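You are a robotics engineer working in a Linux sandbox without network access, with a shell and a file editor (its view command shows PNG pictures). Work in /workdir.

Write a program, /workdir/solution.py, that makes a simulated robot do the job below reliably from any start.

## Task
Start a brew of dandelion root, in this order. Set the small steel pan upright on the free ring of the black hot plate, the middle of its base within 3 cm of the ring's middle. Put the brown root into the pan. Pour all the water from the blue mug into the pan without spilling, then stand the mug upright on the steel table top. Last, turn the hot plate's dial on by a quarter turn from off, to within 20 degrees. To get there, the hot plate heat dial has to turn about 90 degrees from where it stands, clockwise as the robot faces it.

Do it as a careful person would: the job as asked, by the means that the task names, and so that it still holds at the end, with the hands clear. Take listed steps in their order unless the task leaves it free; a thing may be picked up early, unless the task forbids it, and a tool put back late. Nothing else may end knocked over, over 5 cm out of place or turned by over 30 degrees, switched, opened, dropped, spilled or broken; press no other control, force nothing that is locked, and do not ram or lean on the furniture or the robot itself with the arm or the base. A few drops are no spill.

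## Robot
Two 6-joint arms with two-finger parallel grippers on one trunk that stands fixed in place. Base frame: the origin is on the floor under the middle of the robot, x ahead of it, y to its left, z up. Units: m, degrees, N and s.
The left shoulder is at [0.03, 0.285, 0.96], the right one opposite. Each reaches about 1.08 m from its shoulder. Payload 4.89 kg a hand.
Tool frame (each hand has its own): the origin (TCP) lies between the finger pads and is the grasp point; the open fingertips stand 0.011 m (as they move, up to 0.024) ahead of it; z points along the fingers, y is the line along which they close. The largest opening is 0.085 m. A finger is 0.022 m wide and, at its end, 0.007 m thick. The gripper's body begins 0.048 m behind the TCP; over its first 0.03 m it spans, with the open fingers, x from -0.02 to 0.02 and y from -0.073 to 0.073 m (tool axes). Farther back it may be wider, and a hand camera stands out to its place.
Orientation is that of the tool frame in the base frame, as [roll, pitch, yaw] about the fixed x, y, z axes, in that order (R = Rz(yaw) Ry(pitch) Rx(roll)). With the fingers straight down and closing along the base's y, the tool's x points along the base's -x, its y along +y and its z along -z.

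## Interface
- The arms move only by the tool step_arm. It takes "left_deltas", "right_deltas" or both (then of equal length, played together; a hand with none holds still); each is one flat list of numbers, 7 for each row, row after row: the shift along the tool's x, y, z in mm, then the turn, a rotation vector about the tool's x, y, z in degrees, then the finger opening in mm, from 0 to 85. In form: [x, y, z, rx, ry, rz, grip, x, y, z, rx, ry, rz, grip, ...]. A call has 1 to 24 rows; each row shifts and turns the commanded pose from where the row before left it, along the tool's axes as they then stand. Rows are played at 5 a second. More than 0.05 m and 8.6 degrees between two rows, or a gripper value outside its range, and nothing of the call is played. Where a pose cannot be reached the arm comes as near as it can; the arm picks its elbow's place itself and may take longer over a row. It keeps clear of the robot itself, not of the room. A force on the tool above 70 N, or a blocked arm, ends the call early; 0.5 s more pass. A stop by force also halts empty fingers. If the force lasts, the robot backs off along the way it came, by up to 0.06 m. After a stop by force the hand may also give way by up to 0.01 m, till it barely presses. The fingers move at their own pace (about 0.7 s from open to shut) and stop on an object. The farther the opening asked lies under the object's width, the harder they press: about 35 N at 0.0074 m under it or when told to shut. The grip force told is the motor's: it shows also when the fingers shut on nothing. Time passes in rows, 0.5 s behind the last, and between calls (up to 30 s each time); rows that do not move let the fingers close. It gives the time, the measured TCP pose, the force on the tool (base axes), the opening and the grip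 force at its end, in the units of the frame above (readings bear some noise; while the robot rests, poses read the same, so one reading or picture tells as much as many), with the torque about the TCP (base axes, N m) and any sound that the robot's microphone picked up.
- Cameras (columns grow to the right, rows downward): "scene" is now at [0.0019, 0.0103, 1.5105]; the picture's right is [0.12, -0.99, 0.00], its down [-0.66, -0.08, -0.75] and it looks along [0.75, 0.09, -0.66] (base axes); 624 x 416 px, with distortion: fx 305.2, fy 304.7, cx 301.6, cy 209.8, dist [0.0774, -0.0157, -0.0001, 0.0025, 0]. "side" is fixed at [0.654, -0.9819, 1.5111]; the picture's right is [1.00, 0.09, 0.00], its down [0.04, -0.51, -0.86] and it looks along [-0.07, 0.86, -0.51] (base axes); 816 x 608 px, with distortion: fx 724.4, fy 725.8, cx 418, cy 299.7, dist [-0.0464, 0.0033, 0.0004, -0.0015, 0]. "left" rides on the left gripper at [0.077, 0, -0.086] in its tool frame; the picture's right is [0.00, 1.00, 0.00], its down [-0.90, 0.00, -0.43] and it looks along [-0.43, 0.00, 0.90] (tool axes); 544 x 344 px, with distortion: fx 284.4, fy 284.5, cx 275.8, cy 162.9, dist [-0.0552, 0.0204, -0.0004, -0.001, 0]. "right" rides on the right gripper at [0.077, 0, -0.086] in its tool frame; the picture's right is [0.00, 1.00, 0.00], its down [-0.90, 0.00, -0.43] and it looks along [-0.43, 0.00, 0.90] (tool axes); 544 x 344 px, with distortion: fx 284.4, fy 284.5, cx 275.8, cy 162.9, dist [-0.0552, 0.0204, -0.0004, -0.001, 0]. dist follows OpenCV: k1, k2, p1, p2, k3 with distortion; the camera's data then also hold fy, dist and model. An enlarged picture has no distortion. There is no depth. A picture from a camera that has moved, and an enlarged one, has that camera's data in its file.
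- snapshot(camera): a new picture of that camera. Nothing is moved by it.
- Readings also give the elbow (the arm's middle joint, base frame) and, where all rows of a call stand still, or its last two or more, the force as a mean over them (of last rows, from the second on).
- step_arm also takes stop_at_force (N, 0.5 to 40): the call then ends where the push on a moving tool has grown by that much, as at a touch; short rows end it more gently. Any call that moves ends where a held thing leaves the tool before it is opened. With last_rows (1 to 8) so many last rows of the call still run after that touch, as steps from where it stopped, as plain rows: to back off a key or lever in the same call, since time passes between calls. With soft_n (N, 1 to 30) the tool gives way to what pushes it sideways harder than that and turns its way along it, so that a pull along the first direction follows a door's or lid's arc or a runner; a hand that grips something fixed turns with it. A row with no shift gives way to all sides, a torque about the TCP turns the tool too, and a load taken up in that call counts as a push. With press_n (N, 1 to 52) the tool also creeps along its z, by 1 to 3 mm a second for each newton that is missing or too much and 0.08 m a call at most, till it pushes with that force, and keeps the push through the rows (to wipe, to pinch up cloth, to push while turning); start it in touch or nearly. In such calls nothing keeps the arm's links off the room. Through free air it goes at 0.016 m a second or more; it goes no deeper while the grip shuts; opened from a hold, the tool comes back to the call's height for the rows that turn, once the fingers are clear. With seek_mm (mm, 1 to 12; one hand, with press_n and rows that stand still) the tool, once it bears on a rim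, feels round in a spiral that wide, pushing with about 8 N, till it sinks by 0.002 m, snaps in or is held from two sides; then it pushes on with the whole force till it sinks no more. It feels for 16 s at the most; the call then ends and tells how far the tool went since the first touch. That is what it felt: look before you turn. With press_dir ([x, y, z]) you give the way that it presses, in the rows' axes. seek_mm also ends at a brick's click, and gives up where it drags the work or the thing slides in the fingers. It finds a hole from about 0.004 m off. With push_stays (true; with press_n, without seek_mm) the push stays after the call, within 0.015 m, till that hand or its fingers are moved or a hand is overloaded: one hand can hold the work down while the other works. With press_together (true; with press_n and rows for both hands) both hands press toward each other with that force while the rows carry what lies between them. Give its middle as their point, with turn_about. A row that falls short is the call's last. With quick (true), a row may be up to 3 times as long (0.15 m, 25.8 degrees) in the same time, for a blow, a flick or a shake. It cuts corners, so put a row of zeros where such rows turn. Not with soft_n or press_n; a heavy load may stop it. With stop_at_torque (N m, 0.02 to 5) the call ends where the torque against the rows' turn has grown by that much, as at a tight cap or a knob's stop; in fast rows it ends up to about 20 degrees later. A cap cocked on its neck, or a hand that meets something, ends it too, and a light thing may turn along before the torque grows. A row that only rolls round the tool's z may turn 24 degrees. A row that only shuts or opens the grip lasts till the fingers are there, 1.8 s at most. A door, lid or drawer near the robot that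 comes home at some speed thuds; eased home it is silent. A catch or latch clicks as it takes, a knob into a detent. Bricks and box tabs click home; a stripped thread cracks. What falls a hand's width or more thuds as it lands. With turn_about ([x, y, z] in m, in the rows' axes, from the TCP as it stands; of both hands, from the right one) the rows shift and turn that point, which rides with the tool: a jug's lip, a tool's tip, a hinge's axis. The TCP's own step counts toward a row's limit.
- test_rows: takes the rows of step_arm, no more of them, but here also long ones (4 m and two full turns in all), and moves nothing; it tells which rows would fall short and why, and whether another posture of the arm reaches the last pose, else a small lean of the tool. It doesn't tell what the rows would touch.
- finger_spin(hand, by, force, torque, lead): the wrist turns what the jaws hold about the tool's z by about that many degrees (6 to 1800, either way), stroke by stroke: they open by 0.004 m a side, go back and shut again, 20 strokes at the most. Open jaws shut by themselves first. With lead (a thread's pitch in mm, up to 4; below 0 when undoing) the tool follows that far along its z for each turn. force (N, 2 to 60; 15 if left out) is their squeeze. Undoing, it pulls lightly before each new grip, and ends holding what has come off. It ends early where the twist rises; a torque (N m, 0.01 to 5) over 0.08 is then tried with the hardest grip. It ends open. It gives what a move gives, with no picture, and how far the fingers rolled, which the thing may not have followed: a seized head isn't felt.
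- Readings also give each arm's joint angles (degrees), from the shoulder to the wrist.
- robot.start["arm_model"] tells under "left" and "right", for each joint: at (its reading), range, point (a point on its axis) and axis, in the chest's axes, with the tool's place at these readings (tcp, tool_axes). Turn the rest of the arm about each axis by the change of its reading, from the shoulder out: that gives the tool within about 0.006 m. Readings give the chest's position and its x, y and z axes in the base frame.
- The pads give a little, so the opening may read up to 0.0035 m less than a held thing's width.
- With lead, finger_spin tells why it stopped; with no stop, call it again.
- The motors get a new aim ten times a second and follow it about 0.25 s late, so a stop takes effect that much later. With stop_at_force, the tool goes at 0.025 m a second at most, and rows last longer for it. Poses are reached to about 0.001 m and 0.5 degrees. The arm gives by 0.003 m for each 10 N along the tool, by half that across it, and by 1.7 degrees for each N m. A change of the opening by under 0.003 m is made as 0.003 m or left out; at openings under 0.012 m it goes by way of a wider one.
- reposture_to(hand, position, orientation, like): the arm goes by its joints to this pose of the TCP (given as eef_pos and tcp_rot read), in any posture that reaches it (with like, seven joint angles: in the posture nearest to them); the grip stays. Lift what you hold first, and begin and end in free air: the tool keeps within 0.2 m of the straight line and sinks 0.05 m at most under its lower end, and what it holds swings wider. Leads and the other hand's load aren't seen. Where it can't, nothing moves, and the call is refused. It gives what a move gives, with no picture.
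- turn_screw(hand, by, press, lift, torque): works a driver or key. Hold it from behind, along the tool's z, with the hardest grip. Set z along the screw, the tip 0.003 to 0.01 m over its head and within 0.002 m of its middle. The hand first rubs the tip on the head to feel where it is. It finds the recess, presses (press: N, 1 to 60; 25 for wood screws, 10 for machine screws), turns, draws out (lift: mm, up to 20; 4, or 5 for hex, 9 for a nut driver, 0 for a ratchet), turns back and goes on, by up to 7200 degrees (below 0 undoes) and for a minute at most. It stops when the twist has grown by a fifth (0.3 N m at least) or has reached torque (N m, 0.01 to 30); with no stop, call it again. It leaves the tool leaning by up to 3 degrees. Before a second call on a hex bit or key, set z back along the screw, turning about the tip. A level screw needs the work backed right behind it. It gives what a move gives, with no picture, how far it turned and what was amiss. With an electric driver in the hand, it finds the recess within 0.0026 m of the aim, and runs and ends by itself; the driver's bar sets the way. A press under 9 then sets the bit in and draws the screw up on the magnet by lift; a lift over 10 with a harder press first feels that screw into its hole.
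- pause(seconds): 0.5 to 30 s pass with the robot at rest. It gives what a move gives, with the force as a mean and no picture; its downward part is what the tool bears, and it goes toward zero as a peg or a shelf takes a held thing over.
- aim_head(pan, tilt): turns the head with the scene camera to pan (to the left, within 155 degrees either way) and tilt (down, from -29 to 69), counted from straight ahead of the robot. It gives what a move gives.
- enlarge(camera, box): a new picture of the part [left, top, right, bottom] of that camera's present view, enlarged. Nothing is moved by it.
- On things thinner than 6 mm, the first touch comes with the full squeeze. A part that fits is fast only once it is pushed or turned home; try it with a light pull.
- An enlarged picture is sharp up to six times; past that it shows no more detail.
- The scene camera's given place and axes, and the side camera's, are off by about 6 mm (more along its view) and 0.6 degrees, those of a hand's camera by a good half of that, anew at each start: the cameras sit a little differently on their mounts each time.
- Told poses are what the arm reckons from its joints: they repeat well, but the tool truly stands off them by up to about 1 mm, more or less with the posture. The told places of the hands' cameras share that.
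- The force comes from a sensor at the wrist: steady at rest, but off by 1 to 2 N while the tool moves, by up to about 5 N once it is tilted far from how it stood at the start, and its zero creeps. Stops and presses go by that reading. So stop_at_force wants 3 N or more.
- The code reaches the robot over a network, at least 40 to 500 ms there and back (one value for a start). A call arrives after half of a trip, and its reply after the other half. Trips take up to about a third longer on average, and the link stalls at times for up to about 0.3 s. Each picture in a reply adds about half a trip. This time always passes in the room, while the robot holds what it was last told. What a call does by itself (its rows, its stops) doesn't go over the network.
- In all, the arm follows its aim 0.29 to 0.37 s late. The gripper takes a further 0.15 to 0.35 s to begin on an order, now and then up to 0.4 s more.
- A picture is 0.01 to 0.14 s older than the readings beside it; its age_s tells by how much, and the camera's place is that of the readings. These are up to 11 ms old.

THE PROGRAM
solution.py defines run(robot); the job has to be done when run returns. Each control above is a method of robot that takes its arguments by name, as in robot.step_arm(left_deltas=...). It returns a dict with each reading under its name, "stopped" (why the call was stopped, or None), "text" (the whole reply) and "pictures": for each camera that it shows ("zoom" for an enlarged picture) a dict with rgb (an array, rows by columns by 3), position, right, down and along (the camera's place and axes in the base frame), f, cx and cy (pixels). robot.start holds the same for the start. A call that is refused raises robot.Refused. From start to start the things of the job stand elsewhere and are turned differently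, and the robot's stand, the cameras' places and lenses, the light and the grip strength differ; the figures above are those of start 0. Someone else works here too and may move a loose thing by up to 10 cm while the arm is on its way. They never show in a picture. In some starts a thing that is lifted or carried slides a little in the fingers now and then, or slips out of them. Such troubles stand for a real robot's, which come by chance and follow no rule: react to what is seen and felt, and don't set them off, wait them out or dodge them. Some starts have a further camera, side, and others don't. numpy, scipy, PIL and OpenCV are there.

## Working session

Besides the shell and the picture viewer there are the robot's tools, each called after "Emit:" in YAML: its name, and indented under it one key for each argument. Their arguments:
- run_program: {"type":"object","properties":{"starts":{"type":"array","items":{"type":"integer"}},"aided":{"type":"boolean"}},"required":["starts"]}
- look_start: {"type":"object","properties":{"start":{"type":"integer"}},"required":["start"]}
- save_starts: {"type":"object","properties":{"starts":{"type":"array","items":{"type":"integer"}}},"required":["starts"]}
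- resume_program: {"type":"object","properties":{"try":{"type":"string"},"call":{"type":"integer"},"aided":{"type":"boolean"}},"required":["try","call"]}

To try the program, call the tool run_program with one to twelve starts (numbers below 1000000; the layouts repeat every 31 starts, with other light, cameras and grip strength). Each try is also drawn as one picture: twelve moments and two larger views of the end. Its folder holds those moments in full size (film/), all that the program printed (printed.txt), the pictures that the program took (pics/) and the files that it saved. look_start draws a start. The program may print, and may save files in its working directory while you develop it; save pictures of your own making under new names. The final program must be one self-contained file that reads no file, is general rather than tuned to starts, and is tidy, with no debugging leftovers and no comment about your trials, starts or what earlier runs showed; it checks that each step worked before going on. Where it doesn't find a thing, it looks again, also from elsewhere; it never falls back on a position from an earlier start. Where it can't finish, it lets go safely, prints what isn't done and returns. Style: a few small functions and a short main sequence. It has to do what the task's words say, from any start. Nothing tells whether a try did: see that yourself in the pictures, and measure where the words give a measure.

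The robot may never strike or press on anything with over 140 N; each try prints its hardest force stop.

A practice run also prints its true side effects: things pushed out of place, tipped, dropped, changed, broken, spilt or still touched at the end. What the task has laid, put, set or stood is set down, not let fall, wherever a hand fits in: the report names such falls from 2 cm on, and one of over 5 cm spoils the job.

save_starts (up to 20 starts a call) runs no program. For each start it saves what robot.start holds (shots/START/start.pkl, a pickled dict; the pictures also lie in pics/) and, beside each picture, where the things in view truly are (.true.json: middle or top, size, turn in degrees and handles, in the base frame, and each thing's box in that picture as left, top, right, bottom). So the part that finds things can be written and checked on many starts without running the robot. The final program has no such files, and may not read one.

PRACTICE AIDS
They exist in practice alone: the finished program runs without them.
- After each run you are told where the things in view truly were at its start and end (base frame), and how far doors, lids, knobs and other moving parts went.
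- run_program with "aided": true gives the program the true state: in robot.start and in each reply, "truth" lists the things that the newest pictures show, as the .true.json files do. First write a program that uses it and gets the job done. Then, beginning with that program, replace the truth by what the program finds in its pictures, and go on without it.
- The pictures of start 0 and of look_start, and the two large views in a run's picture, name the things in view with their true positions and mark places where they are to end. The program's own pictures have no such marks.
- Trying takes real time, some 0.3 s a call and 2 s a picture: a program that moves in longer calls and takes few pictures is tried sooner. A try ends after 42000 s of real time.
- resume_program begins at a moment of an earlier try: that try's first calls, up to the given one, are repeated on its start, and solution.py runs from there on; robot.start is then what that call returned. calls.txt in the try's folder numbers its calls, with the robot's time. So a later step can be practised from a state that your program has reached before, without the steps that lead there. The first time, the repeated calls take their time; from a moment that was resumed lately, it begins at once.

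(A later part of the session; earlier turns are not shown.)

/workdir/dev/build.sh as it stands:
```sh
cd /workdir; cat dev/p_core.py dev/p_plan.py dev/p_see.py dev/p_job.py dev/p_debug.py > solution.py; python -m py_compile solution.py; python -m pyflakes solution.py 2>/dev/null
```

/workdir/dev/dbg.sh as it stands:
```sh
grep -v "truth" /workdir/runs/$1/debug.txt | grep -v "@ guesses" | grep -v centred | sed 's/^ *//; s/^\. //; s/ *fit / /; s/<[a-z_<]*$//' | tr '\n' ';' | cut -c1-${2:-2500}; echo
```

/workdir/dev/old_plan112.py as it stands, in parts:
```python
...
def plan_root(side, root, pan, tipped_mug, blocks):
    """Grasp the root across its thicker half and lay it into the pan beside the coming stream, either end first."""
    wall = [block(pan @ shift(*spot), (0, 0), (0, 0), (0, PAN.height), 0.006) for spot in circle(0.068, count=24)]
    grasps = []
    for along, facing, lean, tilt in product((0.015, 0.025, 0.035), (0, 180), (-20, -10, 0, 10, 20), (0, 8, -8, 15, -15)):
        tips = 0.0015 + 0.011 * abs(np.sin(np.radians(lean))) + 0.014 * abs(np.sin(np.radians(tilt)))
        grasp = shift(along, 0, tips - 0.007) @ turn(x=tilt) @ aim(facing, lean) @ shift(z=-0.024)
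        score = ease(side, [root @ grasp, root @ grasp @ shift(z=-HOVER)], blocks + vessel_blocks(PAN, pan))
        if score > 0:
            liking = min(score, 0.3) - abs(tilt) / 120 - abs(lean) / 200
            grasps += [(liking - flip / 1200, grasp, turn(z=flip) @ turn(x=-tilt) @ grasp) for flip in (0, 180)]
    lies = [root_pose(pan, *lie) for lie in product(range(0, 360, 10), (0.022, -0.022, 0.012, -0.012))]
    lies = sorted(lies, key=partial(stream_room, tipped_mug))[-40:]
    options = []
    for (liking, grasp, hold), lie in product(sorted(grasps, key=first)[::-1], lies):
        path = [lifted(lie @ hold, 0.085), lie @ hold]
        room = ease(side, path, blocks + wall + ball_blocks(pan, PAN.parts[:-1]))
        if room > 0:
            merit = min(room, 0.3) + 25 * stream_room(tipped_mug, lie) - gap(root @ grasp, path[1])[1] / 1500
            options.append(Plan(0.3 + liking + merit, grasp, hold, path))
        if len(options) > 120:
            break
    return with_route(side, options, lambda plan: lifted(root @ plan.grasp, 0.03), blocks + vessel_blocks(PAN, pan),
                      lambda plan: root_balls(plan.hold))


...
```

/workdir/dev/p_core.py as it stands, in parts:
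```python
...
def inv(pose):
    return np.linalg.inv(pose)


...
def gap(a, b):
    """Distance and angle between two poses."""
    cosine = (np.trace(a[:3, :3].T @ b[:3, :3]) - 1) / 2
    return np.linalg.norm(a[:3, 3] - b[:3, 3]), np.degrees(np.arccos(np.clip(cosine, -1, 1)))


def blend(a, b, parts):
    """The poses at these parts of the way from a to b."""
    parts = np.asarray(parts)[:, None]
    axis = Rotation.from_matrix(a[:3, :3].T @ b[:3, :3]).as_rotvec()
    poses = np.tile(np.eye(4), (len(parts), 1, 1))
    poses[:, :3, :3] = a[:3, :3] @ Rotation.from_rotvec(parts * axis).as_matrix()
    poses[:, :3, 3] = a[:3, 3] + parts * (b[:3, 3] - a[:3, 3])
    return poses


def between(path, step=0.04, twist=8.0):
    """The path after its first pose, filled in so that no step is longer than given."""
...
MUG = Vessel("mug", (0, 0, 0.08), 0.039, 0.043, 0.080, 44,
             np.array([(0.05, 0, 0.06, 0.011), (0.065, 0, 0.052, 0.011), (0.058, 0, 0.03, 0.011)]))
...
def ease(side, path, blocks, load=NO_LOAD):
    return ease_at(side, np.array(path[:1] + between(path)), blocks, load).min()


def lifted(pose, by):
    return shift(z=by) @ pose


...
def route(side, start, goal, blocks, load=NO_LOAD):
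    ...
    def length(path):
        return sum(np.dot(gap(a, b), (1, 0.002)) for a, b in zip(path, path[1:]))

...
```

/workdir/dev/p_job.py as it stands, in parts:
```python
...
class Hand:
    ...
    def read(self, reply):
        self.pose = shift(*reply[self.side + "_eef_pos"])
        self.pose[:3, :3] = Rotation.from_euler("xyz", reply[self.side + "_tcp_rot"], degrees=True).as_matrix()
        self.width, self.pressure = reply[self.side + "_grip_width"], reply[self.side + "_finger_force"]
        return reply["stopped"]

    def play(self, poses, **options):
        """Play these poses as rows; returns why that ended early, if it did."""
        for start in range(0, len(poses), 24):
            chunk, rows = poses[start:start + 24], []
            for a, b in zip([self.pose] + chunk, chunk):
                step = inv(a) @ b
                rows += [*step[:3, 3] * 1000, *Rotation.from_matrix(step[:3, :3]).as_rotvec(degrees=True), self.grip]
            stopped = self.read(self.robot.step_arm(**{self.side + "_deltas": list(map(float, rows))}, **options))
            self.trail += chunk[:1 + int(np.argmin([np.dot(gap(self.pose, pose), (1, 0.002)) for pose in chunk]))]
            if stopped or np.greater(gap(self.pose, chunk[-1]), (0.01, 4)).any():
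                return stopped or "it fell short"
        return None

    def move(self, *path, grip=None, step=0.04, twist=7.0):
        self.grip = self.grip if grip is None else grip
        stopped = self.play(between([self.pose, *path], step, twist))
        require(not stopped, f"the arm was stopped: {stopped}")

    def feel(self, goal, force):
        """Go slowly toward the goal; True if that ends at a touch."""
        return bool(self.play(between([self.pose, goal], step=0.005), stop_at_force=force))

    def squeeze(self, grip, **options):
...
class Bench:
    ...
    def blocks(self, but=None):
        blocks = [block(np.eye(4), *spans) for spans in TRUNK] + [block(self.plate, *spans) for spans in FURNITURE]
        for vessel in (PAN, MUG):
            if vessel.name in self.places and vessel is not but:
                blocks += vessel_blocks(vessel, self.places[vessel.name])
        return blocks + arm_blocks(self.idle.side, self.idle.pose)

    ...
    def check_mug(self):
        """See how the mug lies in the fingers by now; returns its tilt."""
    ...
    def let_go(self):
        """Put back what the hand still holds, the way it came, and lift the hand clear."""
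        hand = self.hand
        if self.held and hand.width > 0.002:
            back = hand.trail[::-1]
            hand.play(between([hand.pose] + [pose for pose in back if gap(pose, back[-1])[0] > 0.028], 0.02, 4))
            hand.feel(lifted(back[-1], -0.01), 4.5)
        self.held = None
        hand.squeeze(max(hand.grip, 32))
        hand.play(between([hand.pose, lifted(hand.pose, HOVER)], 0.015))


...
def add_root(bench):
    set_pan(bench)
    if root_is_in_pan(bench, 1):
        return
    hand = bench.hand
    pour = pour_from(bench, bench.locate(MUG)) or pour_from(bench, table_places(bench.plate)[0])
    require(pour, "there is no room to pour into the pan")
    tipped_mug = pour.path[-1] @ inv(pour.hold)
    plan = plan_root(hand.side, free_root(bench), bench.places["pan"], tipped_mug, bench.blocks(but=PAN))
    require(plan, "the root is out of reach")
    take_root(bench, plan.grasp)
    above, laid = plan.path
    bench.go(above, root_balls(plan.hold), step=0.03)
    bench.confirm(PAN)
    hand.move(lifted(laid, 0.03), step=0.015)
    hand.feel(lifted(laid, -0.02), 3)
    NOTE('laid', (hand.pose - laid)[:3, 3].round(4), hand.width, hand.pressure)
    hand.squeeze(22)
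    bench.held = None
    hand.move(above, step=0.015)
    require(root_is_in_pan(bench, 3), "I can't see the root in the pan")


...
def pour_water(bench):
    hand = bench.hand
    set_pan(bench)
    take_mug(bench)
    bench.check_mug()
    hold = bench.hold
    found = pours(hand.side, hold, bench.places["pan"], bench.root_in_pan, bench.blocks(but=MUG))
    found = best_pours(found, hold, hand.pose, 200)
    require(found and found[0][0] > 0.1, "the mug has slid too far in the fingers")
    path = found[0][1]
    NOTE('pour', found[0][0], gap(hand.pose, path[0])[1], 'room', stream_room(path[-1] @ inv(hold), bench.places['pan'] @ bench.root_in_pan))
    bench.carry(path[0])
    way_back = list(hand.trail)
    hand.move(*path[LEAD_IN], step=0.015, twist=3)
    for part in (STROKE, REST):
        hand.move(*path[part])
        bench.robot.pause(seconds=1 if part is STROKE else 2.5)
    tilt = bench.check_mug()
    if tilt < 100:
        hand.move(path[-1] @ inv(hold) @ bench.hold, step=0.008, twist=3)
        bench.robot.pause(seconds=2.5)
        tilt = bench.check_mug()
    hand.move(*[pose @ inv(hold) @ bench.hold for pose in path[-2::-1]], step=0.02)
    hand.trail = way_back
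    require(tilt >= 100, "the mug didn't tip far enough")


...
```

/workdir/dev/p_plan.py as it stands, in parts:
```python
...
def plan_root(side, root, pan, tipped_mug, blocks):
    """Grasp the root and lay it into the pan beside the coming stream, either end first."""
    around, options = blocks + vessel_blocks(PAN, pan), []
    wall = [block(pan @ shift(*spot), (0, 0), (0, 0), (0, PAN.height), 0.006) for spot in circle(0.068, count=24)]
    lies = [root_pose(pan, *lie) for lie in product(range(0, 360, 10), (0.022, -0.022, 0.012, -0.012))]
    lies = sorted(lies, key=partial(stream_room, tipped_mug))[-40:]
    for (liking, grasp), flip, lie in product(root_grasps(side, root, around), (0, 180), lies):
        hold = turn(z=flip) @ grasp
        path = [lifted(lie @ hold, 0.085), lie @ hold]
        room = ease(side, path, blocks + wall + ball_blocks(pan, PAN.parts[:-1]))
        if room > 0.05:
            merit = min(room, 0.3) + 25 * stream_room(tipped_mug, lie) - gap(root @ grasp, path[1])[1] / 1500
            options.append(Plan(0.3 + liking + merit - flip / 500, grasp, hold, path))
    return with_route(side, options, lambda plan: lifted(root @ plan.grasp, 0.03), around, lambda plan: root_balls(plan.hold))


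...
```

```bash
cd /workdir && ls runs | tail -40; sh dev/dbg.sh 121_start119; sh dev/dbg.sh 121_start153; sh dev/dbg.sh 121_start105
```

```text
112_start114
112_start115
112_start116
112_start117
112_start118
112_start119
112_start120
113_start103
114_start110
115_start110
116_start105
117_start110
118_start105
119_start110
120_start105
121_start105
121_start110
121_start119
121_start122
121_start124
121_start129
121_start130
121_start133
121_start134
121_start140
121_start145
121_start153
122_start134
123_start134
124_start134
125_start134
126_start134
127_start134
128_start134
129_start103
129_start110
129_start115
129_start118
129_start124
129_start134
 1.15 @ find_plate; 1.21 @ find_plate;pan 1.03 1.16 -0.0151 @ locate;= pan 0.117 0.231 0.900 180 err 2 7 0; 0.78 @ confirm;pinched 0.0092 26.8 @ pinch;stood at [0.     0.0001 0.0013] 0.0072 @ stand;pan 1.11 0.48 0.0233 @ locate;= pan -0.008 0.004 0.965 -124 err 1 -6 0;pan 1.14 0.51 0.021 @ locate;= pan -0.008 0.005 0.965 -124 err 1 -6 0; 0.93 @ root_is_in_pan; 0.0 @ find_root_in_pan;mug 1.32 1.29 0.35 @ locate;= mug -0.185 0.363 0.900 110 err 5 7 1; 1.18 @ locate;= root -0.248 0.017 0.907 -74 err -0 -5 -0; 0.78 @ confirm;root touch 0.006 tilt 0.0 @ straddle_root;root grip 0.0068 0.4 @ take_root;the fingers missed the root. I'll try again.;pan 1.08 0.48 0.0126 @ locate;= pan -0.004 -0.006 0.965 -124 err 8 3 0; 1.05 @ root_is_in_pan; 0.0 @ find_root_in_pan;mug 1.25 1.19 0.39 @ locate;= mug -0.180 0.353 0.900 110 err -6 5 1; 1.17 @ locate;= root -0.242 0.008 0.907 -74 err 10 -2 1; 1.12 @ confirm;root touch -0.0021 tilt 0.0 @ straddle_root;root grip 0.0116 12.2 @ take_root; 0.86 @ confirm;laid [ 0.     -0.0003 -0.0035] 0.0116 11.3 @ add_root; 1.01 @ root_is_in_pan; 0.88 @ find_root_in_pan;pan 1.11 0.44 0.0103 @ locate;=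 pan -0.006 -0.005 0.965 -124 err 8 1 0;mug 1.25 1.28 0.37 @ locate;= mug -0.180 0.353 0.900 110 err -6 4 1;pour plan 0.73 @ take_mug; 0.98 @ confirm;pinched 0.0128 26.8 @ pinch;pan 1.0 0.53 0.09 @ glance;glance (np.float64(0.03132227674722881), np.float64(4.000000000000224)) @ glance; 1.66 @ find_held_mug;mug tilt 18.65 slid 0.006 19 0.0076 @ check_mug;the mug has slid too far in the fingers. I'll try again.;pan 1.06 0.5 0.017 @ locate;= pan -0.008 0.004 0.965 -124 err 2 -6 0;mug 1.29 1.15 0.38 @ locate;= mug -0.184 0.383 0.900 76 err 1 8 1;pour plan 0.74 @ take_mug; 0.96 @ confirm;pinched 0.0116 26.7 @ pinch;pan 1.12 0.54 0.09 @ glance;glance (np.float64(0.021313493675825287), np.float64(4.000000000000224)) @ glance; 1.57 @ find_held_mug;mug tilt 1.42 slid 0.009 1 0.0104 @ check_mug;pour 0.75 1.43 room 0.0368 @ pour_water; 1.99 @ find_held_mug;mug tilt 112.82 slid 0.003 5 0.01 @ check_mug; 1.92 @ find_held_mug;mug tilt 2.27 slid 0.006 2 0.0096 @ check_mug;stood at [0.0006 0.0002 0.0087] 0.0092 @ stand;mug 1.29 1.14 0.39 @ locate;= mug -0.156 0.287 0.900 22 err 12 2 1; 0.88 @ find_dial;dial [-0.      0.0039  0.005 ] -1.13 @ read_dial;138 play<move<twist_dial<turn_dial ['heard: click']; 0.9 @ find_dial;dial [0.     0.0039 0.0029] 89.25 @ read_dial;The brew is started.;calls 143 clock 331.0;

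 0.45 @ find_plate; 0.3 @ find_plate; 1.38 @ find_plate; 1.38 @ find_plate;pan 1.21 1.04 -0.014 @ locate;= pan 0.117 0.281 0.900 179 err -2 2 -1; 0.74 @ confirm;pinched 0.0056 18.2 @ pinch;stood at [ 0.001  -0.0012 -0.001 ] 0.0048 @ stand;pan 1.11 0.6 0.0087 @ locate;= pan 0.005 -0.001 0.965 -119 err -1 2 -0;pan 1.14 0.57 0.0062 @ locate;= pan 0.005 -0.001 0.965 -119 err -2 2 -0; 1.01 @ root_is_in_pan; 0.0 @ find_root_in_pan;mug 1.29 0.19 0.3 @ locate;mug 1.36 0.22 0.36 @ locate;mug 1.12 0.36 0.36 @ locate;= mug -0.180 0.535 0.900 135 err -3 0 -4; 1.29 @ locate;= root -0.169 0.171 0.907 -178 err -0 3 0; 1.27 @ confirm;root touch -0.0006 tilt 10.0 @ straddle_root; 1.4 @ locate;= root -0.169 0.202 0.907 177 err -1 2 1; 1.23 @ confirm;root touch -0.0012 tilt 0.0 @ straddle_root;root grip 0.0112 9.8 @ take_root; 1.01 @ confirm;laid [ 0.0003  0.0003 -0.0013] 0.0112 9.7 @ add_root; 1.03 @ root_is_in_pan; 1.03 @ find_root_in_pan;pan 1.09 0.43 0.0025 @ locate;= pan 0.004 -0.001 0.965 -119 err -1 1 -0;mug 1.39 0.95 0.38 @ locate;= mug -0.181 0.536 0.900 139 err -2 1 -0;pour plan 0.65 @ take_mug; 1.11 @ confirm;pinched 0.0116 19.8 @ pinch;glance None @ glance; 1.76 @ find_held_mug;mug tilt 1.43 slid 0.005 2 0.01 @ check_mug;pour 0.81 1.43 room 0.0432 @ pour_water;the arm was stopped: it fell short. I'll try again.;pan 1.14 0.53 0.0244 @ locate;= pan 0.006 -0.002 0.965 -119 err -1 3 -0;mug 1.33 0.07 0.2 @ locate;mug 1.32 0.27 0.34 @ locate;mug 0.77 0.22 0.31 @ locate;mug 1.37 0.08 0.18 @ locate;mug 1.31 0.44 0.35 @ locate;= mug -0.175 0.530 0.900 127 err 0 -2 -2;pour plan 0.49 @ take_mug; 1.1 @ confirm;pinched 0.0104 19.5 @ pinch;glance None @ glance; 1.81 @ find_held_mug;mug tilt 7.35 slid 0.008 7 0.0096 @ check_mug;pour 0.77 13.06 room 0.036 @ pour_water; 1.99 @ find_held_mug;mug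 tilt 112.0 slid 0.007 5 0.0096 @ check_mug; 1.92 @ find_held_mug;mug tilt 0.77 slid 0.003 1 0.0096 @ check_mug;stood at [0.0004 0.0001 0.0018] 0.0096 @ stand;mug 1.34 1.07 0.42 @ locate;= mug -0.170 0.276 0.900 69 err -1 -3 1; 0.98 @ find_dial;dial [ 0.     -0.0006  0.0039] 1.0 @ read_dial;150 play<move<twist_dial<turn_dial ['heard: click']; 0.96 @ find_dial;dial [ 0.     -0.0005  0.0031] 88.5 @ read_dial;The brew is started.;calls 155 clock 354.6;

 1.26 @ find_plate; 1.36 @ find_plate;pan 1.04 1.12 -0.0003 @ locate;= pan 0.071 0.305 0.900 180 err -2 1 0; 0.93 @ confirm;pinched 0.0104 43.5 @ pinch;stood at [0.0017 0.0007 0.0017] 0.0084 @ stand;pan 1.06 0.6 0.0115 @ locate;= pan 0.003 -0.005 0.965 94 err -2 -3 -0;pan 1.1 0.77 0.0119 @ locate;= pan 0.002 -0.006 0.965 94 err -2 -2 -0; 1.09 @ root_is_in_pan; 0.0 @ find_root_in_pan;mug 1.34 0.7 0.45 @ locate;= mug -0.244 0.253 0.900 -0 err 3 -1 0; 1.09 @ locate;= root -0.229 0.006 0.907 86 err -1 -0 1; 0.99 @ confirm;root touch -0.0011 tilt -15.0 @ straddle_root; 1.16 @ locate;= root -0.262 0.013 0.907 90 err 3 5 1; 1.12 @ confirm;root touch -0.0019 tilt 0.0 @ straddle_root;root grip 0.0097 20.2 @ take_root; 0.85 @ confirm;laid [0.0003 0.0002 0.0001] 0.0097 19.7 @ add_root; 0.95 @ root_is_in_pan; 1.05 @ find_root_in_pan;pan 1.14 0.46 0.05 @ locate;= pan 0.001 -0.007 0.965 96 err -3 -2 3;mug 1.34 0.92 0.42 @ locate;= mug -0.248 0.253 0.900 -0 err -2 -1 0;pour plan 0.72 @ take_mug; 1.25 @ confirm;pinched 0.0112 44.5 @ pinch;pan 0.99 0.4 -0.003 @ glance;glance (np.float64(0.00817322035486054), np.float64(0.0)) @ glance; 1.69 @ find_held_mug;mug tilt 3.52 slid 0.006 4 0.0104 @ check_mug;pour 0.49 3.52 room 0.0396 @ pour_water; 1.87 @ find_held_mug;mug tilt 117.2 slid 0.002 2 0.0104 @ check_mug; 1.75 @ find_held_mug;mug tilt 2.37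 slid 0.003 2 0.0104 @ check_mug;stood at [ 0.0002 -0.0002  0.0062] 0.0104 @ stand;mug 1.31 0.76 0.47 @ locate;= mug -0.162 0.273 0.900 -12 err 3 -2 -1; 1.05 @ find_dial;dial [0.     0.0042 0.0023] -1.25 @ read_dial;108 play<move<twist_dial<turn_dial ['heard: click']; 1.06 @ find_dial;dial [0.     0.0026 0.0022] 89.88 @ read_dial;The brew is started.;calls 113 clock 237.6;
```

```bash
cd /workdir && ls runs/121_start105; cat runs/121_start105/calls.txt | sed -n 25,62p | cut -c1-160; cat dev/e_grip.py; cat dev/x_g.sh; cat dev/x_g2.sh
```

```text
calls.txt
debug.txt
film.png
log.pkl
printed.txt
solution.py
25 61.4 s snapshot
26 62.9 s step_arm
27 63.1 s snapshot
28 64.5 s step_arm
29 64.7 s snapshot
30 68.2 s step_arm
31 68.4 s snapshot
32 72.5 s step_arm
33 72.8 s snapshot
34 75.7 s step_arm
35 75.8 s snapshot
36 83.1 s step_arm
37 85.7 s step_arm
38 86.0 s snapshot
39 87.1 s step_arm
40 89.5 s step_arm
41 91.1 s step_arm
42 92.2 s step_arm
43 93.6 s step_arm
44 95.4 s step_arm
45 96.8 s step_arm
46 98.5 s step_arm
47 100.9 s step_arm
48 101.1 s snapshot
49 104.7 s step_arm
50 104.9 s snapshot
51 106.1 s step_arm
52 108.5 s step_arm
53 110.1 s step_arm
54 111.2 s step_arm
55 112.8 s step_arm
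56 114.4 s step_arm
57 118.5 s step_arm
58 118.7 s snapshot
59 120.5 s step_arm
60 122.8 s step_arm
61 124.2 s step_arm
62 126.2 s step_arm
from e_base import *
from e_base import _seen
rows=[]
for r in runs(*sys.argv[1:]):
  if not os.path.exists('/workdir/runs/%s/debug.txt'%r): continue
  G=[l.split() for l in open('/workdir/runs/%s/debug.txt'%r) if 'root grip' in l]
  E=[l.split() for l in open('/workdir/runs/%s/debug.txt'%r) if '= root' in l]
  P=[p for p in log(r) if 'confirm<take_root' in p['where']]
  if not G or not P: continue
  p=P[0]; R=tpose('root',p); T=inv(R)@p['T']@shift(z=HOVER+0.024)
  along=T[0,3]-T[0,2]/T[2,2]*(T[2,3]+0.0055); est=along-float(E[0][7])/1000
  rows.append((round(along*1000),round(est*1000),round(np.degrees(np.arcsin(T[0,2]))),round(np.degrees(np.arcsin(T[1,2]))),float(G[0][3])*1000,float(G[0][4]),r[9:]))
for x in sorted(rows): print('%d %d ln%d tl%d w%.1f F%.0f #%s'%x,end=' | ')
cd /workdir
python - "$@" <<'P'
import sys
src=open('dev/p_core.py').read()+'\n\n'+open('dev/p_job.py').read().split('class Bench')[0]
src+='''
def run(robot):
    hands=[Hand(robot,s) for s in ('left','right')]
    hand=min(hands,key=lambda h:h.pose[2,3]); hand.grip=26
    P=hand.pose; out=[]
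    for ask in (%s,):
        hand.squeeze(ask); out.append('ask %%s w %%.1f F %%.1f'%%(ask,hand.width*1000,hand.pressure))
    hand.move(lifted(P,0.03),step=0.01); out.append('up %%.1f %%.1f'%%(hand.width*1000,hand.pressure))
    for k in range(3):
        hand.read(robot.pause(seconds=1)); out.append('%%.1f %%.1f'%%(hand.width*1000,hand.pressure))
    hand.move(P,step=0.01); hand.squeeze(26); hand.move(lifted(P,0.05))
    print(' | '.join(out))
'''%sys.argv[1]
open('solution.py','w').write(src)
P
cd /workdir
python - "$@" <<'P'
import sys
src=open('dev/p_core.py').read()+'\n\n'+open('dev/p_job.py').read().split('class Bench')[0]
src+='''
def run(robot):
    hands=[Hand(robot,s) for s in ('left','right')]
    hand=min(hands,key=lambda h:h.pose[2,3]); hand.grip=26
    P=hand.pose; out=[]
    for ask in (%s,):
        hand.squeeze(ask); o='%%s: %%.1f/%%.0f'%%(ask,hand.width*1000,hand.pressure)
        hand.read(robot.pause(seconds=1)); out.append(o+' %%.1f/%%.0f'%%(hand.width*1000,hand.pressure))
        hand.squeeze(26)
    print(' | '.join(out))
'''%sys.argv[1]
open('solution.py','w').write(src)
P
```

```bash
cd /workdir && for d in runs/*; do if [ -f $d/debug.txt ]; then g=$(grep "root grip" $d/debug.txt | sed 's/.*root grip //; s/ @.*//' | tr '\n' '|'); s=$(grep "pinched" $d/debug.txt | head -1 | awk '{print $4}'); l=$(grep " laid" $d/debug.txt | sed 's/.*\] //; s/ @.*//' | tr '\n' '|'); b=$(grep -il "broke" $d/*.txt $d/*.json 2>/dev/null | wc -l); if [ -n "$g" ]; then echo "$(basename $d) S=$s grip=$g laid=$l br=$b"; fi; fi; done | tail -75
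```

```text
062_start69 S= grip=0.0109 22.1| laid=0.0109 22.0| br=0
062_start70 S= grip=0.0095 25.3| laid=0.0092 22.7| br=0
062_start71 S= grip=0.0107 14.9| laid=0.0107 14.4| br=0
062_start72 S= grip=0.0101 20.6| laid=0.0097 19.6| br=0
062_start73 S= grip=0.0108 20.0| laid=0.0108 20.4| br=0
062_start74 S= grip=0.0092 6.3| laid=0.0087 5.3| br=0
062_start75 S= grip=0.0104 18.8| laid=0.0104 19.2| br=0
062_start76 S= grip=0.0112 19.9| laid=0.0115 19.8| br=0
062_start77 S= grip=0.0108 12.4| laid=0.0108 11.7| br=0
068_start78 S= grip=0.0109 16.5| laid=0.0112 16.8| br=0
068_start79 S= grip=0.0104 12.7| laid=0.01 11.7| br=0
068_start80 S= grip=0.0111 14.0| laid=0.0111 13.9| br=0
068_start81 S= grip=0.0112 12.9| laid=0.0112 13.1| br=0
068_start82 S= grip=0.0107 9.2| laid=0.0107 9.5| br=0
068_start83 S= grip=0.0109 16.4| laid=0.0109 16.4| br=0
068_start84 S= grip=0.0108 19.4| laid=0.0108 19.5| br=0
068_start85 S= grip=0.0104 14.2| laid=0.0104 13.5| br=0
068_start86 S= grip=0.01 21.5| laid=0.0096 21.0| br=0
068_start87 S= grip=0.0104 16.1| laid=0.0104 16.3| br=0
068_start88 S= grip=0.0104 9.0| laid=0.0096 7.1| br=0
068_start89 S= grip=0.0116 16.5| laid=0.0112 15.6| br=0
079_start100 S= grip=0.0106 11.4| laid=0.0106 11.7| br=0
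079_start101 S= grip=0.0108 12.6| laid=0.0111 12.8| br=0
079_start90 S= grip=0.0104 13.1| laid=0.0104 11.5| br=0
079_start91 S= grip=0.0123 19.2| laid=0.012 17.6| br=0
079_start92 S= grip=0.0105 18.9| laid=0.0105 18.3| br=0
079_start93 S= grip=0.0107 18.1| laid=0.0107 18.4| br=0
079_start94 S= grip=0.0108 15.0| laid=0.0108 15.8| br=0
079_start95 S= grip=0.0109 15.5| laid=0.0109 16.1| br=0
079_start96 S= grip=0.0104 15.2| laid=0.0104 15.0| br=0
079_start97 S= grip=0.0109 13.4| laid=0.0109 12.8| br=0
079_start98 S= grip=0.0112 18.8|0.0115 19.9| laid=0.0115 18.9| br=0
079_start99 S= grip=0.0102 15.2| laid=0.0102 15.2| br=0
094_start102 S= grip=0.0125 13.3 7.47| laid=0.0125 13.3| br=0
094_start103 S= grip=0.0105 11.3 6.52| laid=0.0105 12.0| br=0
094_start104 S= grip=0.012 18.3 8.43|0.0105 17.5 6.52| laid=0.0101 17.4| br=0
094_start105 S= grip=0.0116 21.3 7.44| laid=0.0116 19.6| br=0
094_start106 S= grip=0.0099 24.8 6.0| laid=0.0099 24.0| br=0
094_start107 S= grip=0.0104 17.0 6.52| laid=0.0104 16.9| br=0
094_start108 S= grip=0.0104 10.8 6.52| laid=0.0104 10.1| br=0
094_start109 S= grip=0.0116 17.5 6.49| laid=0.0116 16.8| br=0
094_start110 S= grip=0.0104 15.0 6.52| laid=0.0104 14.8| br=0
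094_start111 S= grip=0.0132 12.0 8.43| laid=0.0128 12.2| br=0
094_start90 S= grip=0.0104 12.6 6.52| laid=0.0104 12.6| br=0
094_start98 S= grip=0.0121 18.3 6.95| laid=0.0121 19.1| br=0
112_start103 S=19.9 grip=0.0105 11.0 6.8| laid=0.0105 11.2| br=0
112_start105 S=43.0 grip=0.0071 22.8 6.41| laid=0.0071 22.7| br=0
112_start110 S=40.8 grip=0.0097 19.1 6.8| laid=0.0097 19.5| br=0
112_start112 S=29.4 grip=0.0112 16.8 6.8| laid=0.0109 16.6| br=0
112_start113 S=37.7 grip=0.0108 19.6 6.8| laid=0.0108 18.9| br=0
112_start114 S=30.7 grip=0.0087 6.2 6.41| laid=0.0059 0.1| br=0
112_start115 S=43.2 grip=0.0107 19.0 6.8| laid=0.0107 18.0| br=0
112_start116 S=25.8 grip=0.0109 13.9 6.8| laid=0.0104 12.8| br=0
112_start117 S=21.2 grip=0.0112 9.9 6.8| laid=0.0112 10.2| br=0
112_start118 S=39.8 grip=0.0105 18.5 6.8| laid=0.01 17.8| br=0
112_start119 S=26.3 grip=0.0104 8.0 6.8| laid=0.0104 8.4| br=0
112_start120 S=33.0 grip=0.0108 15.4 6.8| laid=0.0108 15.0| br=0
121_start105 S=43.5 grip=0.0097 20.2| laid=0.0097 19.7| br=0
121_start110 S=40.7 grip=0.0104 14.9| laid=0.0104 15.1| br=0
121_start119 S=26.8 grip=0.0068 0.4|0.0116 12.2| laid=0.0116 11.3| br=0
121_start122 S=31.3 grip=0.0108 16.3| laid=0.0108 15.5| br=0
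121_start124 S=37.0 grip=0.0108 19.2| laid=0.0105 18.9| br=0
121_start129 S=21.4 grip=0.0104 12.0| laid=0.0104 11.1| br=0
121_start130 S=26.8 grip=0.0109 13.9| laid=0.0109 13.4| br=0
121_start133 S=40.1 grip=0.0099 18.5| laid=0.0099 18.5| br=0
121_start134 S=34.5 grip=0.0109 18.9| laid=0.0109 19.8| br=0
121_start140 S=38.5 grip=0.0113 19.8| laid=0.0107 18.2| br=0
121_start145 S=37.5 grip=0.01 19.7| laid=0.01 19.8| br=0
121_start153 S=18.2 grip=0.0112 9.8| laid=0.0112 9.7| br=0
129_start103 S=20.7 grip=0.0109 8.3| laid=0.0109 9.0| br=0
129_start110 S=39.8 grip=0.0104 14.8| laid=0.0104 15.0| br=0
129_start115 S=42.6 grip=0.0107 22.9| laid=0.0107 22.4| br=0
129_start118 S=39.4 grip=0.0105 18.5| laid=0.01 17.4| br=0
129_start124 S=36.1 grip=0.0105 12.5| laid=0.0105 11.6| br=0
129_start134 S=34.3 grip=0.0109 19.0| laid=0.0109 19.7| br=0
```

```bash
cd /workdir && for d in runs/*; do if [ ! -f $d/debug.txt ] && [ -f $d/printed.txt ]; then p=$(head -c 400 $d/printed.txt | tr '\n' ' '); case "$p" in *ask*|*:\ *\/*) echo "$(basename $d): $p";; esac; fi; done | tail -40; grep truth runs/121_start105/debug.txt | grep root | head
```

```text
113_start103: ask 0 w 9.5 F 21.7 | up 9.5 21.6 | 9.5 21.8 | 9.5 21.8 | 9.5 21.3 
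114_start110: ask 6.8 w 9.7 F 18.5 | up 9.7 19.0 | 9.7 19.5 | 9.7 19.3 | 9.7 19.1 
119_start110: 12.5: 12.7/0 12.7/0 | 12: 11.6/0 11.6/0 | 11.5: 11.6/0 11.6/0 | 11: 11.2/1 11.2/1 | 10.5: 11.2/1 11.2/0 | 10: 10.8/3 10.8/2 | 9.5: 10.8/4 10.8/3 | 9: 10.8/5 10.8/6 | 8.5: 10.8/6 10.8/6 | 8: 10.8/7 10.8/7 | 7.5: 9.7/18 9.7/18 | 7: 9.2/21 9.2/21 | 6.5: 9.2/9 9.2/10 | 6: 9.2/12 9.2/13 | 5: 8.4/26 8.4/25 | 3: 8.4/20 8.4/20 | 0: 6.4/40 6.0/39 
120_start105: 12.5: 12.0/0 12.0/0 | 12: 12.0/0 12.0/0 | 11.5: 11.2/0 11.2/0 | 11: 11.2/0 11.2/0 | 10.5: 9.9/0 9.9/0 | 10: 9.9/0 9.9/0 | 9.5: 9.9/0 9.9/0 | 9: 9.2/2 9.2/2 | 8.5: 9.2/3 9.2/4 | 8: 9.2/4 9.2/5 | 7.5: 9.2/5 9.2/6 | 7: 7.6/21 7.6/21 | 6.5: 6.9/24 6.9/24 | 6: 7.6/5 7.6/5 | 5: 7.6/10 7.6/10 | 3: 5.6/34 5.2/33 | 0: 0.0/33 0.0/34 
      truth dandelion root (0.558, -0.142, 0.908, 90, 1) at play<move<free_root<add_root
      truth dandelion root (0.555, -0.142, 0.908, 91, 1) at play<squeeze<take_root<add_root
      truth dandelion root (0.555, -0.142, 0.937, 92, 1) at play<move<take_root<add_root
      truth dandelion root (0.843, -0.151, 1.096, 85, 33) at play<move<go<add_root
      truth dandelion root (0.842, -0.15, 1.041, 85, 33) at play<move<add_root
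      truth dandelion root (0.843, -0.15, 1.012, 85, 32) at play<feel<add_root
      truth dandelion root (0.836, -0.147, 1.005, 91, 103) at play<squeeze<add_root
```

```bash
cd /workdir && sh dev/x_g.sh 7.7 && tail -14 solution.py
```

```text
def run(robot):
    hands=[Hand(robot,s) for s in ('left','right')]
    hand=min(hands,key=lambda h:h.pose[2,3]); hand.grip=26
    P=hand.pose; out=[]
    for ask in (7.7,):
        hand.squeeze(ask); out.append('ask %s w %.1f F %.1f'%(ask,hand.width*1000,hand.pressure))
    hand.move(lifted(P,0.03),step=0.01); out.append('up %.1f %.1f'%(hand.width*1000,hand.pressure))
    for k in range(3):
        hand.read(robot.pause(seconds=1)); out.append('%.1f %.1f'%(hand.width*1000,hand.pressure))
    hand.move(P,step=0.01); hand.squeeze(26); hand.move(lifted(P,0.05))
    print(' | '.join(out))
```

Emit:
resume_program:
  try: "121_start105"
  call: 54

```text
start 105: the program ran to its end; ended at 124 s after 8 calls; force stops 0; side effects: none; picture: runs/130_start105/film.png
truly, at the start (base frame, m): milk pan middle [0.806, 0.16, 0.949], turned 180.0 degrees; hot plate top [0.815, -0.15, 0.965], turned -90.0 degrees; dandelion root middle [0.586, -0.144, 0.908], turned 85.0 degrees; enamel mug middle [0.583, 0.103, 0.94], turned 0.0 degrees; cooking table top top [0.824, 0.2, 0.9], turned -90.0 degrees; hot plate heat dial middle [0.619, -0.23, 0.937], turned to 210.0 degrees (shut 210.0, open 0.0); mini oven temperature dial middle [0.683, 0.318, 1.092], turned to -0.0 degrees (shut 0.0, open 270.0); mini oven timer dial middle [0.683, 0.318, 0.994], turned to -0.0 degrees (shut 0.0, open 270.0)
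truly, at the end (base frame, m): milk pan middle [0.813, -0.078, 1.014], turned 94.0 degrees; hot plate top [0.815, -0.15, 0.965], turned -90.0 degrees; dandelion root middle [0.555, -0.142, 0.908], turned 92.0 degrees; pan top [0.814, -0.153, 0.97], turned 94.0 degrees; enamel mug middle [0.583, 0.103, 0.94], turned 0.0 degrees; cooking table top top [0.824, 0.2, 0.9], turned -90.0 degrees; hot plate heat dial middle [0.619, -0.23, 0.937], turned to 210.0 degrees (shut 210.0, open 0.0); hot plate middle [0.795, -0.15, 0.932], turned -90.0 degrees
truly, parts that move: hot plate heat dial turns from 210 (shut) to 0 (open) degrees: 210 at the start, 210 to 210 on the way, 210 at the end; mini oven temperature dial turns from 0 (shut) to 270 (open) degrees: -0 at the start, -0 to -0 on the way, -0 at the end; mini oven timer dial turns from 0 (shut) to 270 (open) degrees: -0 at the start, -0 to -0 on the way, -0 at the end
ask 7.7 w 10.4 F 18.8 | up 10.4 18.0 | 10.4 18.2 | 10.4 18.5 | 10.4 18.5
```

```bash
cd /workdir && sh dev/x_g.sh 6.7
```

```text
(no output)
```

Emit:
resume_program:
  try: "121_start105"
  call: 54

```text
start 105: the program ran to its end; ended at 124 s after 8 calls; force stops 0; side effects: none; picture: runs/131_start105/film.png
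truly, at the start (base frame, m): milk pan middle [0.806, 0.16, 0.949], turned 180.0 degrees; hot plate top [0.815, -0.15, 0.965], turned -90.0 degrees; dandelion root middle [0.586, -0.144, 0.908], turned 85.0 degrees; enamel mug middle [0.583, 0.103, 0.94], turned 0.0 degrees; cooking table top top [0.824, 0.2, 0.9], turned -90.0 degrees; hot plate heat dial middle [0.619, -0.23, 0.937], turned to 210.0 degrees (shut 210.0, open 0.0); mini oven temperature dial middle [0.683, 0.318, 1.092], turned to -0.0 degrees (shut 0.0, open 270.0); mini oven timer dial middle [0.683, 0.318, 0.994], turned to -0.0 degrees (shut 0.0, open 270.0)
truly, at the end (base frame, m): milk pan middle [0.813, -0.078, 1.014], turned 94.0 degrees; dandelion root middle [0.555, -0.142, 0.908], turned 92.0 degrees; enamel mug middle [0.583, 0.103, 0.94], turned 0.0 degrees; cooking table top top [0.824, 0.2, 0.9], turned -90.0 degrees; hot plate heat dial middle [0.619, -0.23, 0.937], turned to 210.0 degrees (shut 210.0, open 0.0); hot plate middle [0.795, -0.15, 0.932], turned -90.0 degrees
truly, parts that move: hot plate heat dial turns from 210 (shut) to 0 (open) degrees: 210 at the start, 210 to 210 on the way, 210 at the end; mini oven temperature dial turns from 0 (shut) to 270 (open) degrees: -0 at the start, -0 to -0 on the way, -0 at the end; mini oven timer dial turns from 0 (shut) to 270 (open) degrees: -0 at the start, -0 to -0 on the way, -0 at the end
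ask 6.7 w 9.7 F 20.7 | up 9.7 19.9 | 9.7 20.1 | 9.7 20.4 | 9.7 20.5
```

```bash
cd /workdir && printf 'def run(robot):\n    print({k:robot.start[k] for k in robot.start if "force" in k or "width" in k})\n' > solution.py; sed -n 55,70p runs/121_start105/calls.txt
```

```text
55 112.8 s step_arm
56 114.4 s step_arm
57 118.5 s step_arm
58 118.7 s snapshot
59 120.5 s step_arm
60 122.8 s step_arm
61 124.2 s step_arm
62 126.2 s step_arm
63 130.6 s step_arm
64 130.8 s snapshot
65 132.3 s step_arm
66 132.5 s snapshot
67 135.2 s step_arm
68 135.4 s snapshot
69 142.5 s step_arm
70 142.7 s snapshot
```

Emit:
resume_program:
  try: "121_start105"
  call: 60

```text
start 105: the program ran to its end; ended at 123 s after 0 calls; force stops 0; side effects: root broken; root is still touched; picture: runs/132_start105/film.png
truly, at the start (base frame, m): milk pan middle [0.806, 0.16, 0.949], turned 180.0 degrees; hot plate top [0.815, -0.15, 0.965], turned -90.0 degrees; dandelion root middle [0.586, -0.144, 0.908], turned 85.0 degrees; enamel mug middle [0.583, 0.103, 0.94], turned 0.0 degrees; cooking table top top [0.824, 0.2, 0.9], turned -90.0 degrees; hot plate heat dial middle [0.619, -0.23, 0.937], turned to 210.0 degrees (shut 210.0, open 0.0); mini oven temperature dial middle [0.683, 0.318, 1.092], turned to -0.0 degrees (shut 0.0, open 270.0); mini oven timer dial middle [0.683, 0.318, 0.994], turned to -0.0 degrees (shut 0.0, open 270.0)
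truly, at the end (base frame, m): milk pan middle [0.813, -0.078, 1.014], turned 93.0 degrees; dandelion root middle [0.843, -0.15, 1.012], turned 85.0 degrees; enamel mug middle [0.583, 0.103, 0.94], turned 0.0 degrees; cooking table top top [0.824, 0.2, 0.9], turned -90.0 degrees; hot plate heat dial middle [0.619, -0.23, 0.937], turned to 210.0 degrees (shut 210.0, open 0.0); hot plate middle [0.795, -0.15, 0.932], turned -90.0 degrees; hot plate cord middle [1.081, -0.086, 0.952]; hot plate plug middle [1.138, -0.07, 1.12], turned -90.0 degrees; mini oven plug middle [1.138, 0.16, 1.12], turned -90.0 degrees; mini oven cord middle [1.098, 0.207, 0.949]
truly, parts that move: hot plate heat dial turns from 210 (shut) to 0 (open) degrees: 210 at the start, 210 to 210 on the way, 210 at the end; mini oven temperature dial turns from 0 (shut) to 270 (open) degrees: -0 at the start, -0 to -0 on the way, -0 at the end; mini oven timer dial turns from 0 (shut) to 270 (open) degrees: -0 at the start, -0 to -0 on the way, -0 at the end
{'left_force': [-0.2, 0.4, 0.6], 'left_grip_width': 0.0853, 'left_finger_force': 0.1, 'right_force': [0.4, -1.1, 1.2], 'right_grip_width': 0.0097, 'right_finger_force': 20.2}
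```

Emit:
resume_program:
  try: "121_start105"
  call: 59

```text
start 105: the program ran to its end; ended at 121 s after 0 calls; force stops 0; side effects: root is still touched; picture: runs/133_start105/film.png
truly, at the start (base frame, m): milk pan middle [0.806, 0.16, 0.949], turned 180.0 degrees; hot plate top [0.815, -0.15, 0.965], turned -90.0 degrees; dandelion root middle [0.586, -0.144, 0.908], turned 85.0 degrees; enamel mug middle [0.583, 0.103, 0.94], turned 0.0 degrees; cooking table top top [0.824, 0.2, 0.9], turned -90.0 degrees; hot plate heat dial middle [0.619, -0.23, 0.937], turned to 210.0 degrees (shut 210.0, open 0.0); mini oven temperature dial middle [0.683, 0.318, 1.092], turned to -0.0 degrees (shut 0.0, open 270.0); mini oven timer dial middle [0.683, 0.318, 0.994], turned to -0.0 degrees (shut 0.0, open 270.0)
truly, at the end (base frame, m): milk pan middle [0.813, -0.078, 1.014], turned 94.0 degrees; hot plate top [0.815, -0.15, 0.965], turned -90.0 degrees; dandelion root middle [0.843, -0.15, 1.041], turned 85.0 degrees; pan top [0.814, -0.153, 0.97], turned 94.0 degrees; enamel mug middle [0.583, 0.103, 0.94], turned 0.0 degrees; cooking table top top [0.824, 0.2, 0.9], turned -90.0 degrees; hot plate heat dial middle [0.619, -0.23, 0.937], turned to 210.0 degrees (shut 210.0, open 0.0); hot plate middle [0.795, -0.15, 0.932], turned -90.0 degrees; hot plate cord middle [1.081, -0.086, 0.952]; hot plate plug middle [1.138, -0.07, 1.12], turned -90.0 degrees; mini oven plug middle [1.138, 0.16, 1.12], turned -90.0 degrees
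truly, parts that move: hot plate heat dial turns from 210 (shut) to 0 (open) degrees: 210 at the start, 210 to 210 on the way, 210 at the end; mini oven temperature dial turns from 0 (shut) to 270 (open) degrees: -0 at the start, -0 to -0 on the way, -0 at the end; mini oven timer dial turns from 0 (shut) to 270 (open) degrees: -0 at the start, -0 to -0 on the way, -0 at the end
{'left_force': [-0.2, -0.1, 0.7], 'left_grip_width': 0.0853, 'left_finger_force': 0.1, 'right_force': [0.1, -1.1, 0.8], 'right_grip_width': 0.0097, 'right_finger_force': 20.4}
```

```bash
cd /workdir && for d in runs/112_* runs/121_* runs/129_*; do l=$(grep " laid" $d/debug.txt | sed 's/.*\[//; s/\].*//' | awk '{printf "%.1f ", $3*1000}'); t=$(grep "truth dandelion" $d/debug.txt | grep -E "feel<add_root|squeeze<add_root" | sed 's/.*(//; s/).*//' | awk -F, '{printf "[z%s tilt%s]", $3, $5}'); echo "$(basename $d) $l $t"; done
```

```text
112_start103 1.7  [z 1.012 tilt 31]
112_start105 2.6  [z 1.014 tilt 40]
112_start110 -1.1  [z 1.012 tilt 31]
112_start112 -2.5  [z 1.013 tilt 33]
112_start113 0.1  [z 1.015 tilt 35][z 1.012 tilt 49]
112_start114 0.3  [z 1.01 tilt 61]
112_start115 -1.4  [z 1.012 tilt 32]
112_start116 1.5  [z 1.014 tilt 34][z 1.006 tilt 90]
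112_start117 -0.7  [z 1.015 tilt 35]
112_start118 15.4  [z 1.031 tilt 58][z 1.016 tilt 37]
112_start119 -0.6  [z 1.012 tilt 32]
112_start120 -1.4  [z 1.013 tilt 33]
121_start105 0.1  [z 1.012 tilt 32][z 1.005 tilt 103]
121_start110 -0.7  [z 1.013 tilt 32]
121_start119 -3.5  [z 1.017 tilt 37]
121_start122 0.5  [z 1.013 tilt 31][z 1.005 tilt 74]
121_start124 -3.2  [z 1.013 tilt 32][z 1.004 tilt 76]
121_start129 0.6  [z 1.012 tilt 32]
121_start130 -1.6  [z 1.012 tilt 32]
121_start133 1.8  [z 1.013 tilt 32][z 1.005 tilt 80]
121_start134 -3.3  [z 1.013 tilt 34]
121_start140 -2.5  [z 1.013 tilt 32][z 1.005 tilt 98]
121_start145 2.2  [z 1.013 tilt 32]
121_start153 -1.3  [z 1.013 tilt 32]
129_start103 1.0  [z 1.012 tilt 31]
129_start110 -0.9  [z 1.012 tilt 31]
129_start115 -2.2  [z 1.011 tilt 31]
129_start118 14.5  [z 1.031 tilt 57][z 1.009 tilt 90]
129_start124 1.4  [z 1.012 tilt 31]
129_start134 -4.6  [z 1.013 tilt 33]
```

```bash
cd /workdir && cp dev/p_job.py dev/old_job121.py && cp dev/p_plan.py dev/old_plan121.py && python - <<'P'
import re
s=open('dev/p_job.py').read()
def rep(a,b):
    global s
    assert s.count(a)==1,a
    s=s.replace(a,b)
rep('''            self.trail += chunk[:1 + int(np.argmin([np.dot(gap(self.pose, pose), (1, 0.002)) for pose in chunk]))]
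''','''            self.trail += chunk[:1 + self.nearest(chunk)]
''')
rep('''    def play(self, poses, **options):
''','''    def nearest(self, poses):
        return int(np.argmin([stride(self.pose, pose) for pose in poses]))

    def play(self, poses, **options):
''')
rep('''    def feel(self, goal, force):
        """Go slowly toward the goal; True if that ends at a touch."""
        return bool(self.play(between([self.pose, goal], step=0.005), stop_at_force=force))
''','''    def feel(self, goal, force, step=0.005):
        """Go slowly toward the goal; True if that ends at a touch."""
        return bool(self.play(between([self.pose, goal], step), stop_at_force=force))

    def retrace(self):
        """Go back along the trail, higher up if that is stopped, and down till what is held bears where it was taken."""
        origin = self.trail[0]
        way = [pose for pose in self.trail[::-1] if gap(pose, origin)[0] > 0.035] + [lifted(origin, 0.03)]
        for rise in (0, 0.03, 0.06):
            way = way[1 + self.nearest(way):] or way[-1:]
            if not self.play(between([self.pose] + [lifted(pose, rise) for pose in way], 0.02, 4)):
                break
        self.feel(lifted(origin, -0.01), 4.5)
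''')
rep('''            back = hand.trail[::-1]
            hand.play(between([hand.pose] + [pose for pose in back if gap(pose, back[-1])[0] > 0.028], 0.02, 4))
            hand.feel(lifted(back[-1], -0.01), 4.5)
''','''            hand.retrace()
''')
rep('''    hand.move(lifted(laid, 0.03), step=0.015)
    hand.feel(lifted(laid, -0.02), 3)
''','''    hand.move(lifted(laid, 0.03), step=0.015)
    hand.feel(lifted(laid, 0.003), 3, step=0.002)  # no lower, as the root snaps when its end is pressed
''')
rep('''    if tilt < 100:
        hand.move(path[-1] @ inv(hold) @ bench.hold, step=0.008, twist=3)
        bench.robot.pause(seconds=2.5)
        tilt = bench.check_mug()
    hand.move(*[pose @ inv(hold) @ bench.hold for pose in path[-2::-1]], step=0.02)
''','''    further = path[-1] @ inv(hold) @ bench.hold
    if tilt < 100 and ease(hand.side, [hand.pose, further], bench.blocks(but=MUG)) > 0:
        hand.move(further, step=0.008, twist=3)
        bench.robot.pause(seconds=2.5)
        tilt = bench.check_mug()
    hand.move(*[lifted(pose, 0.025) for pose in path[:0:-1]], step=0.02)
''')
open('dev/p_job.py','w').write(s)
s=open('dev/p_core.py').read()
rep('''def blend(a, b, parts):''','''def stride(a, b):
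    """Distance and angle between two poses as one length."""
    return np.dot(gap(a, b), (1, 0.002))


def blend(a, b, parts):''')
rep('''sum(np.dot(gap(a, b), (1, 0.002)) for a, b in zip(path, path[1:]))''','''sum(map(stride, path, path[1:]))''')
open('dev/p_core.py','w').write(s)
s=open('dev/p_plan.py').read()
rep("0.3 + liking + merit - flip / 500,","0.3 + liking + merit,")
open('dev/p_plan.py','w').write(s)
P
sh dev/build.sh; sed -n 1,40p dev/t_root.py
```

```text
from t_plan import *
for s in (range(31) if len(sys.argv)<2 else map(int,sys.argv[1:])):
    T,pan,mug,root=layout(s); B=[block(T,*f) for f in FURNITURE]+[block(np.eye(4),*f) for f in TRUNK]
    side='left' if T[1,3]>0 else 'right'
    o={'left':'right','right':'left'}[side]; B+=arm_blocks(o,parked(o))
    p=plan_carry(side,PAN,pan,ring_places(T),B+vessel_blocks(MUG,mug)); on=p.path[-1]@inv(p.hold)
    m0=plan_pour(side,mug,on,None,B); M0=m0.path[-1]@inv(m0.hold)
    A=B+vessel_blocks(MUG,mug)+vessel_blocks(PAN,on); t0=time.time()
    if not root_grasps(side,root,A):
        g,dr=plan_draw(side,root,T,A); x0=(inv(T)@root)[0,3]; print('DRAW',desc(T,root@g)[6:],end=' '); root=blend(root,dr,[0.9])[0]; print(round(g[0,3],3),end=' '); print('%.3f>%.3f'%(x0,(inv(T)@root)[0,3]),end=' ')
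    r=plan_root(side,root,on,M0,B+vessel_blocks(MUG,mug)); l=inv(T)@root; lm=inv(T)@mug
    print(s,('%.2f room %.2f%s at %.0f clear %.0f'%(r.score,ease(side,r.path,B+[block(on @ shift(*spot), (0, 0), (0, 0), (0, PAN.height), 0.006) for spot in circle(0.068, count=24)]),desc(T,root@r.grasp)[6:],1000*(r.hold@shift(z=0.024))[0,3],1000*stream_room(M0,r.path[-1]@inv(r.hold))) if r else 'NONE').replace(' tl  0','').replace(' tl -0',''),'%.0fs'%(time.time()-t0),flush=True)
```

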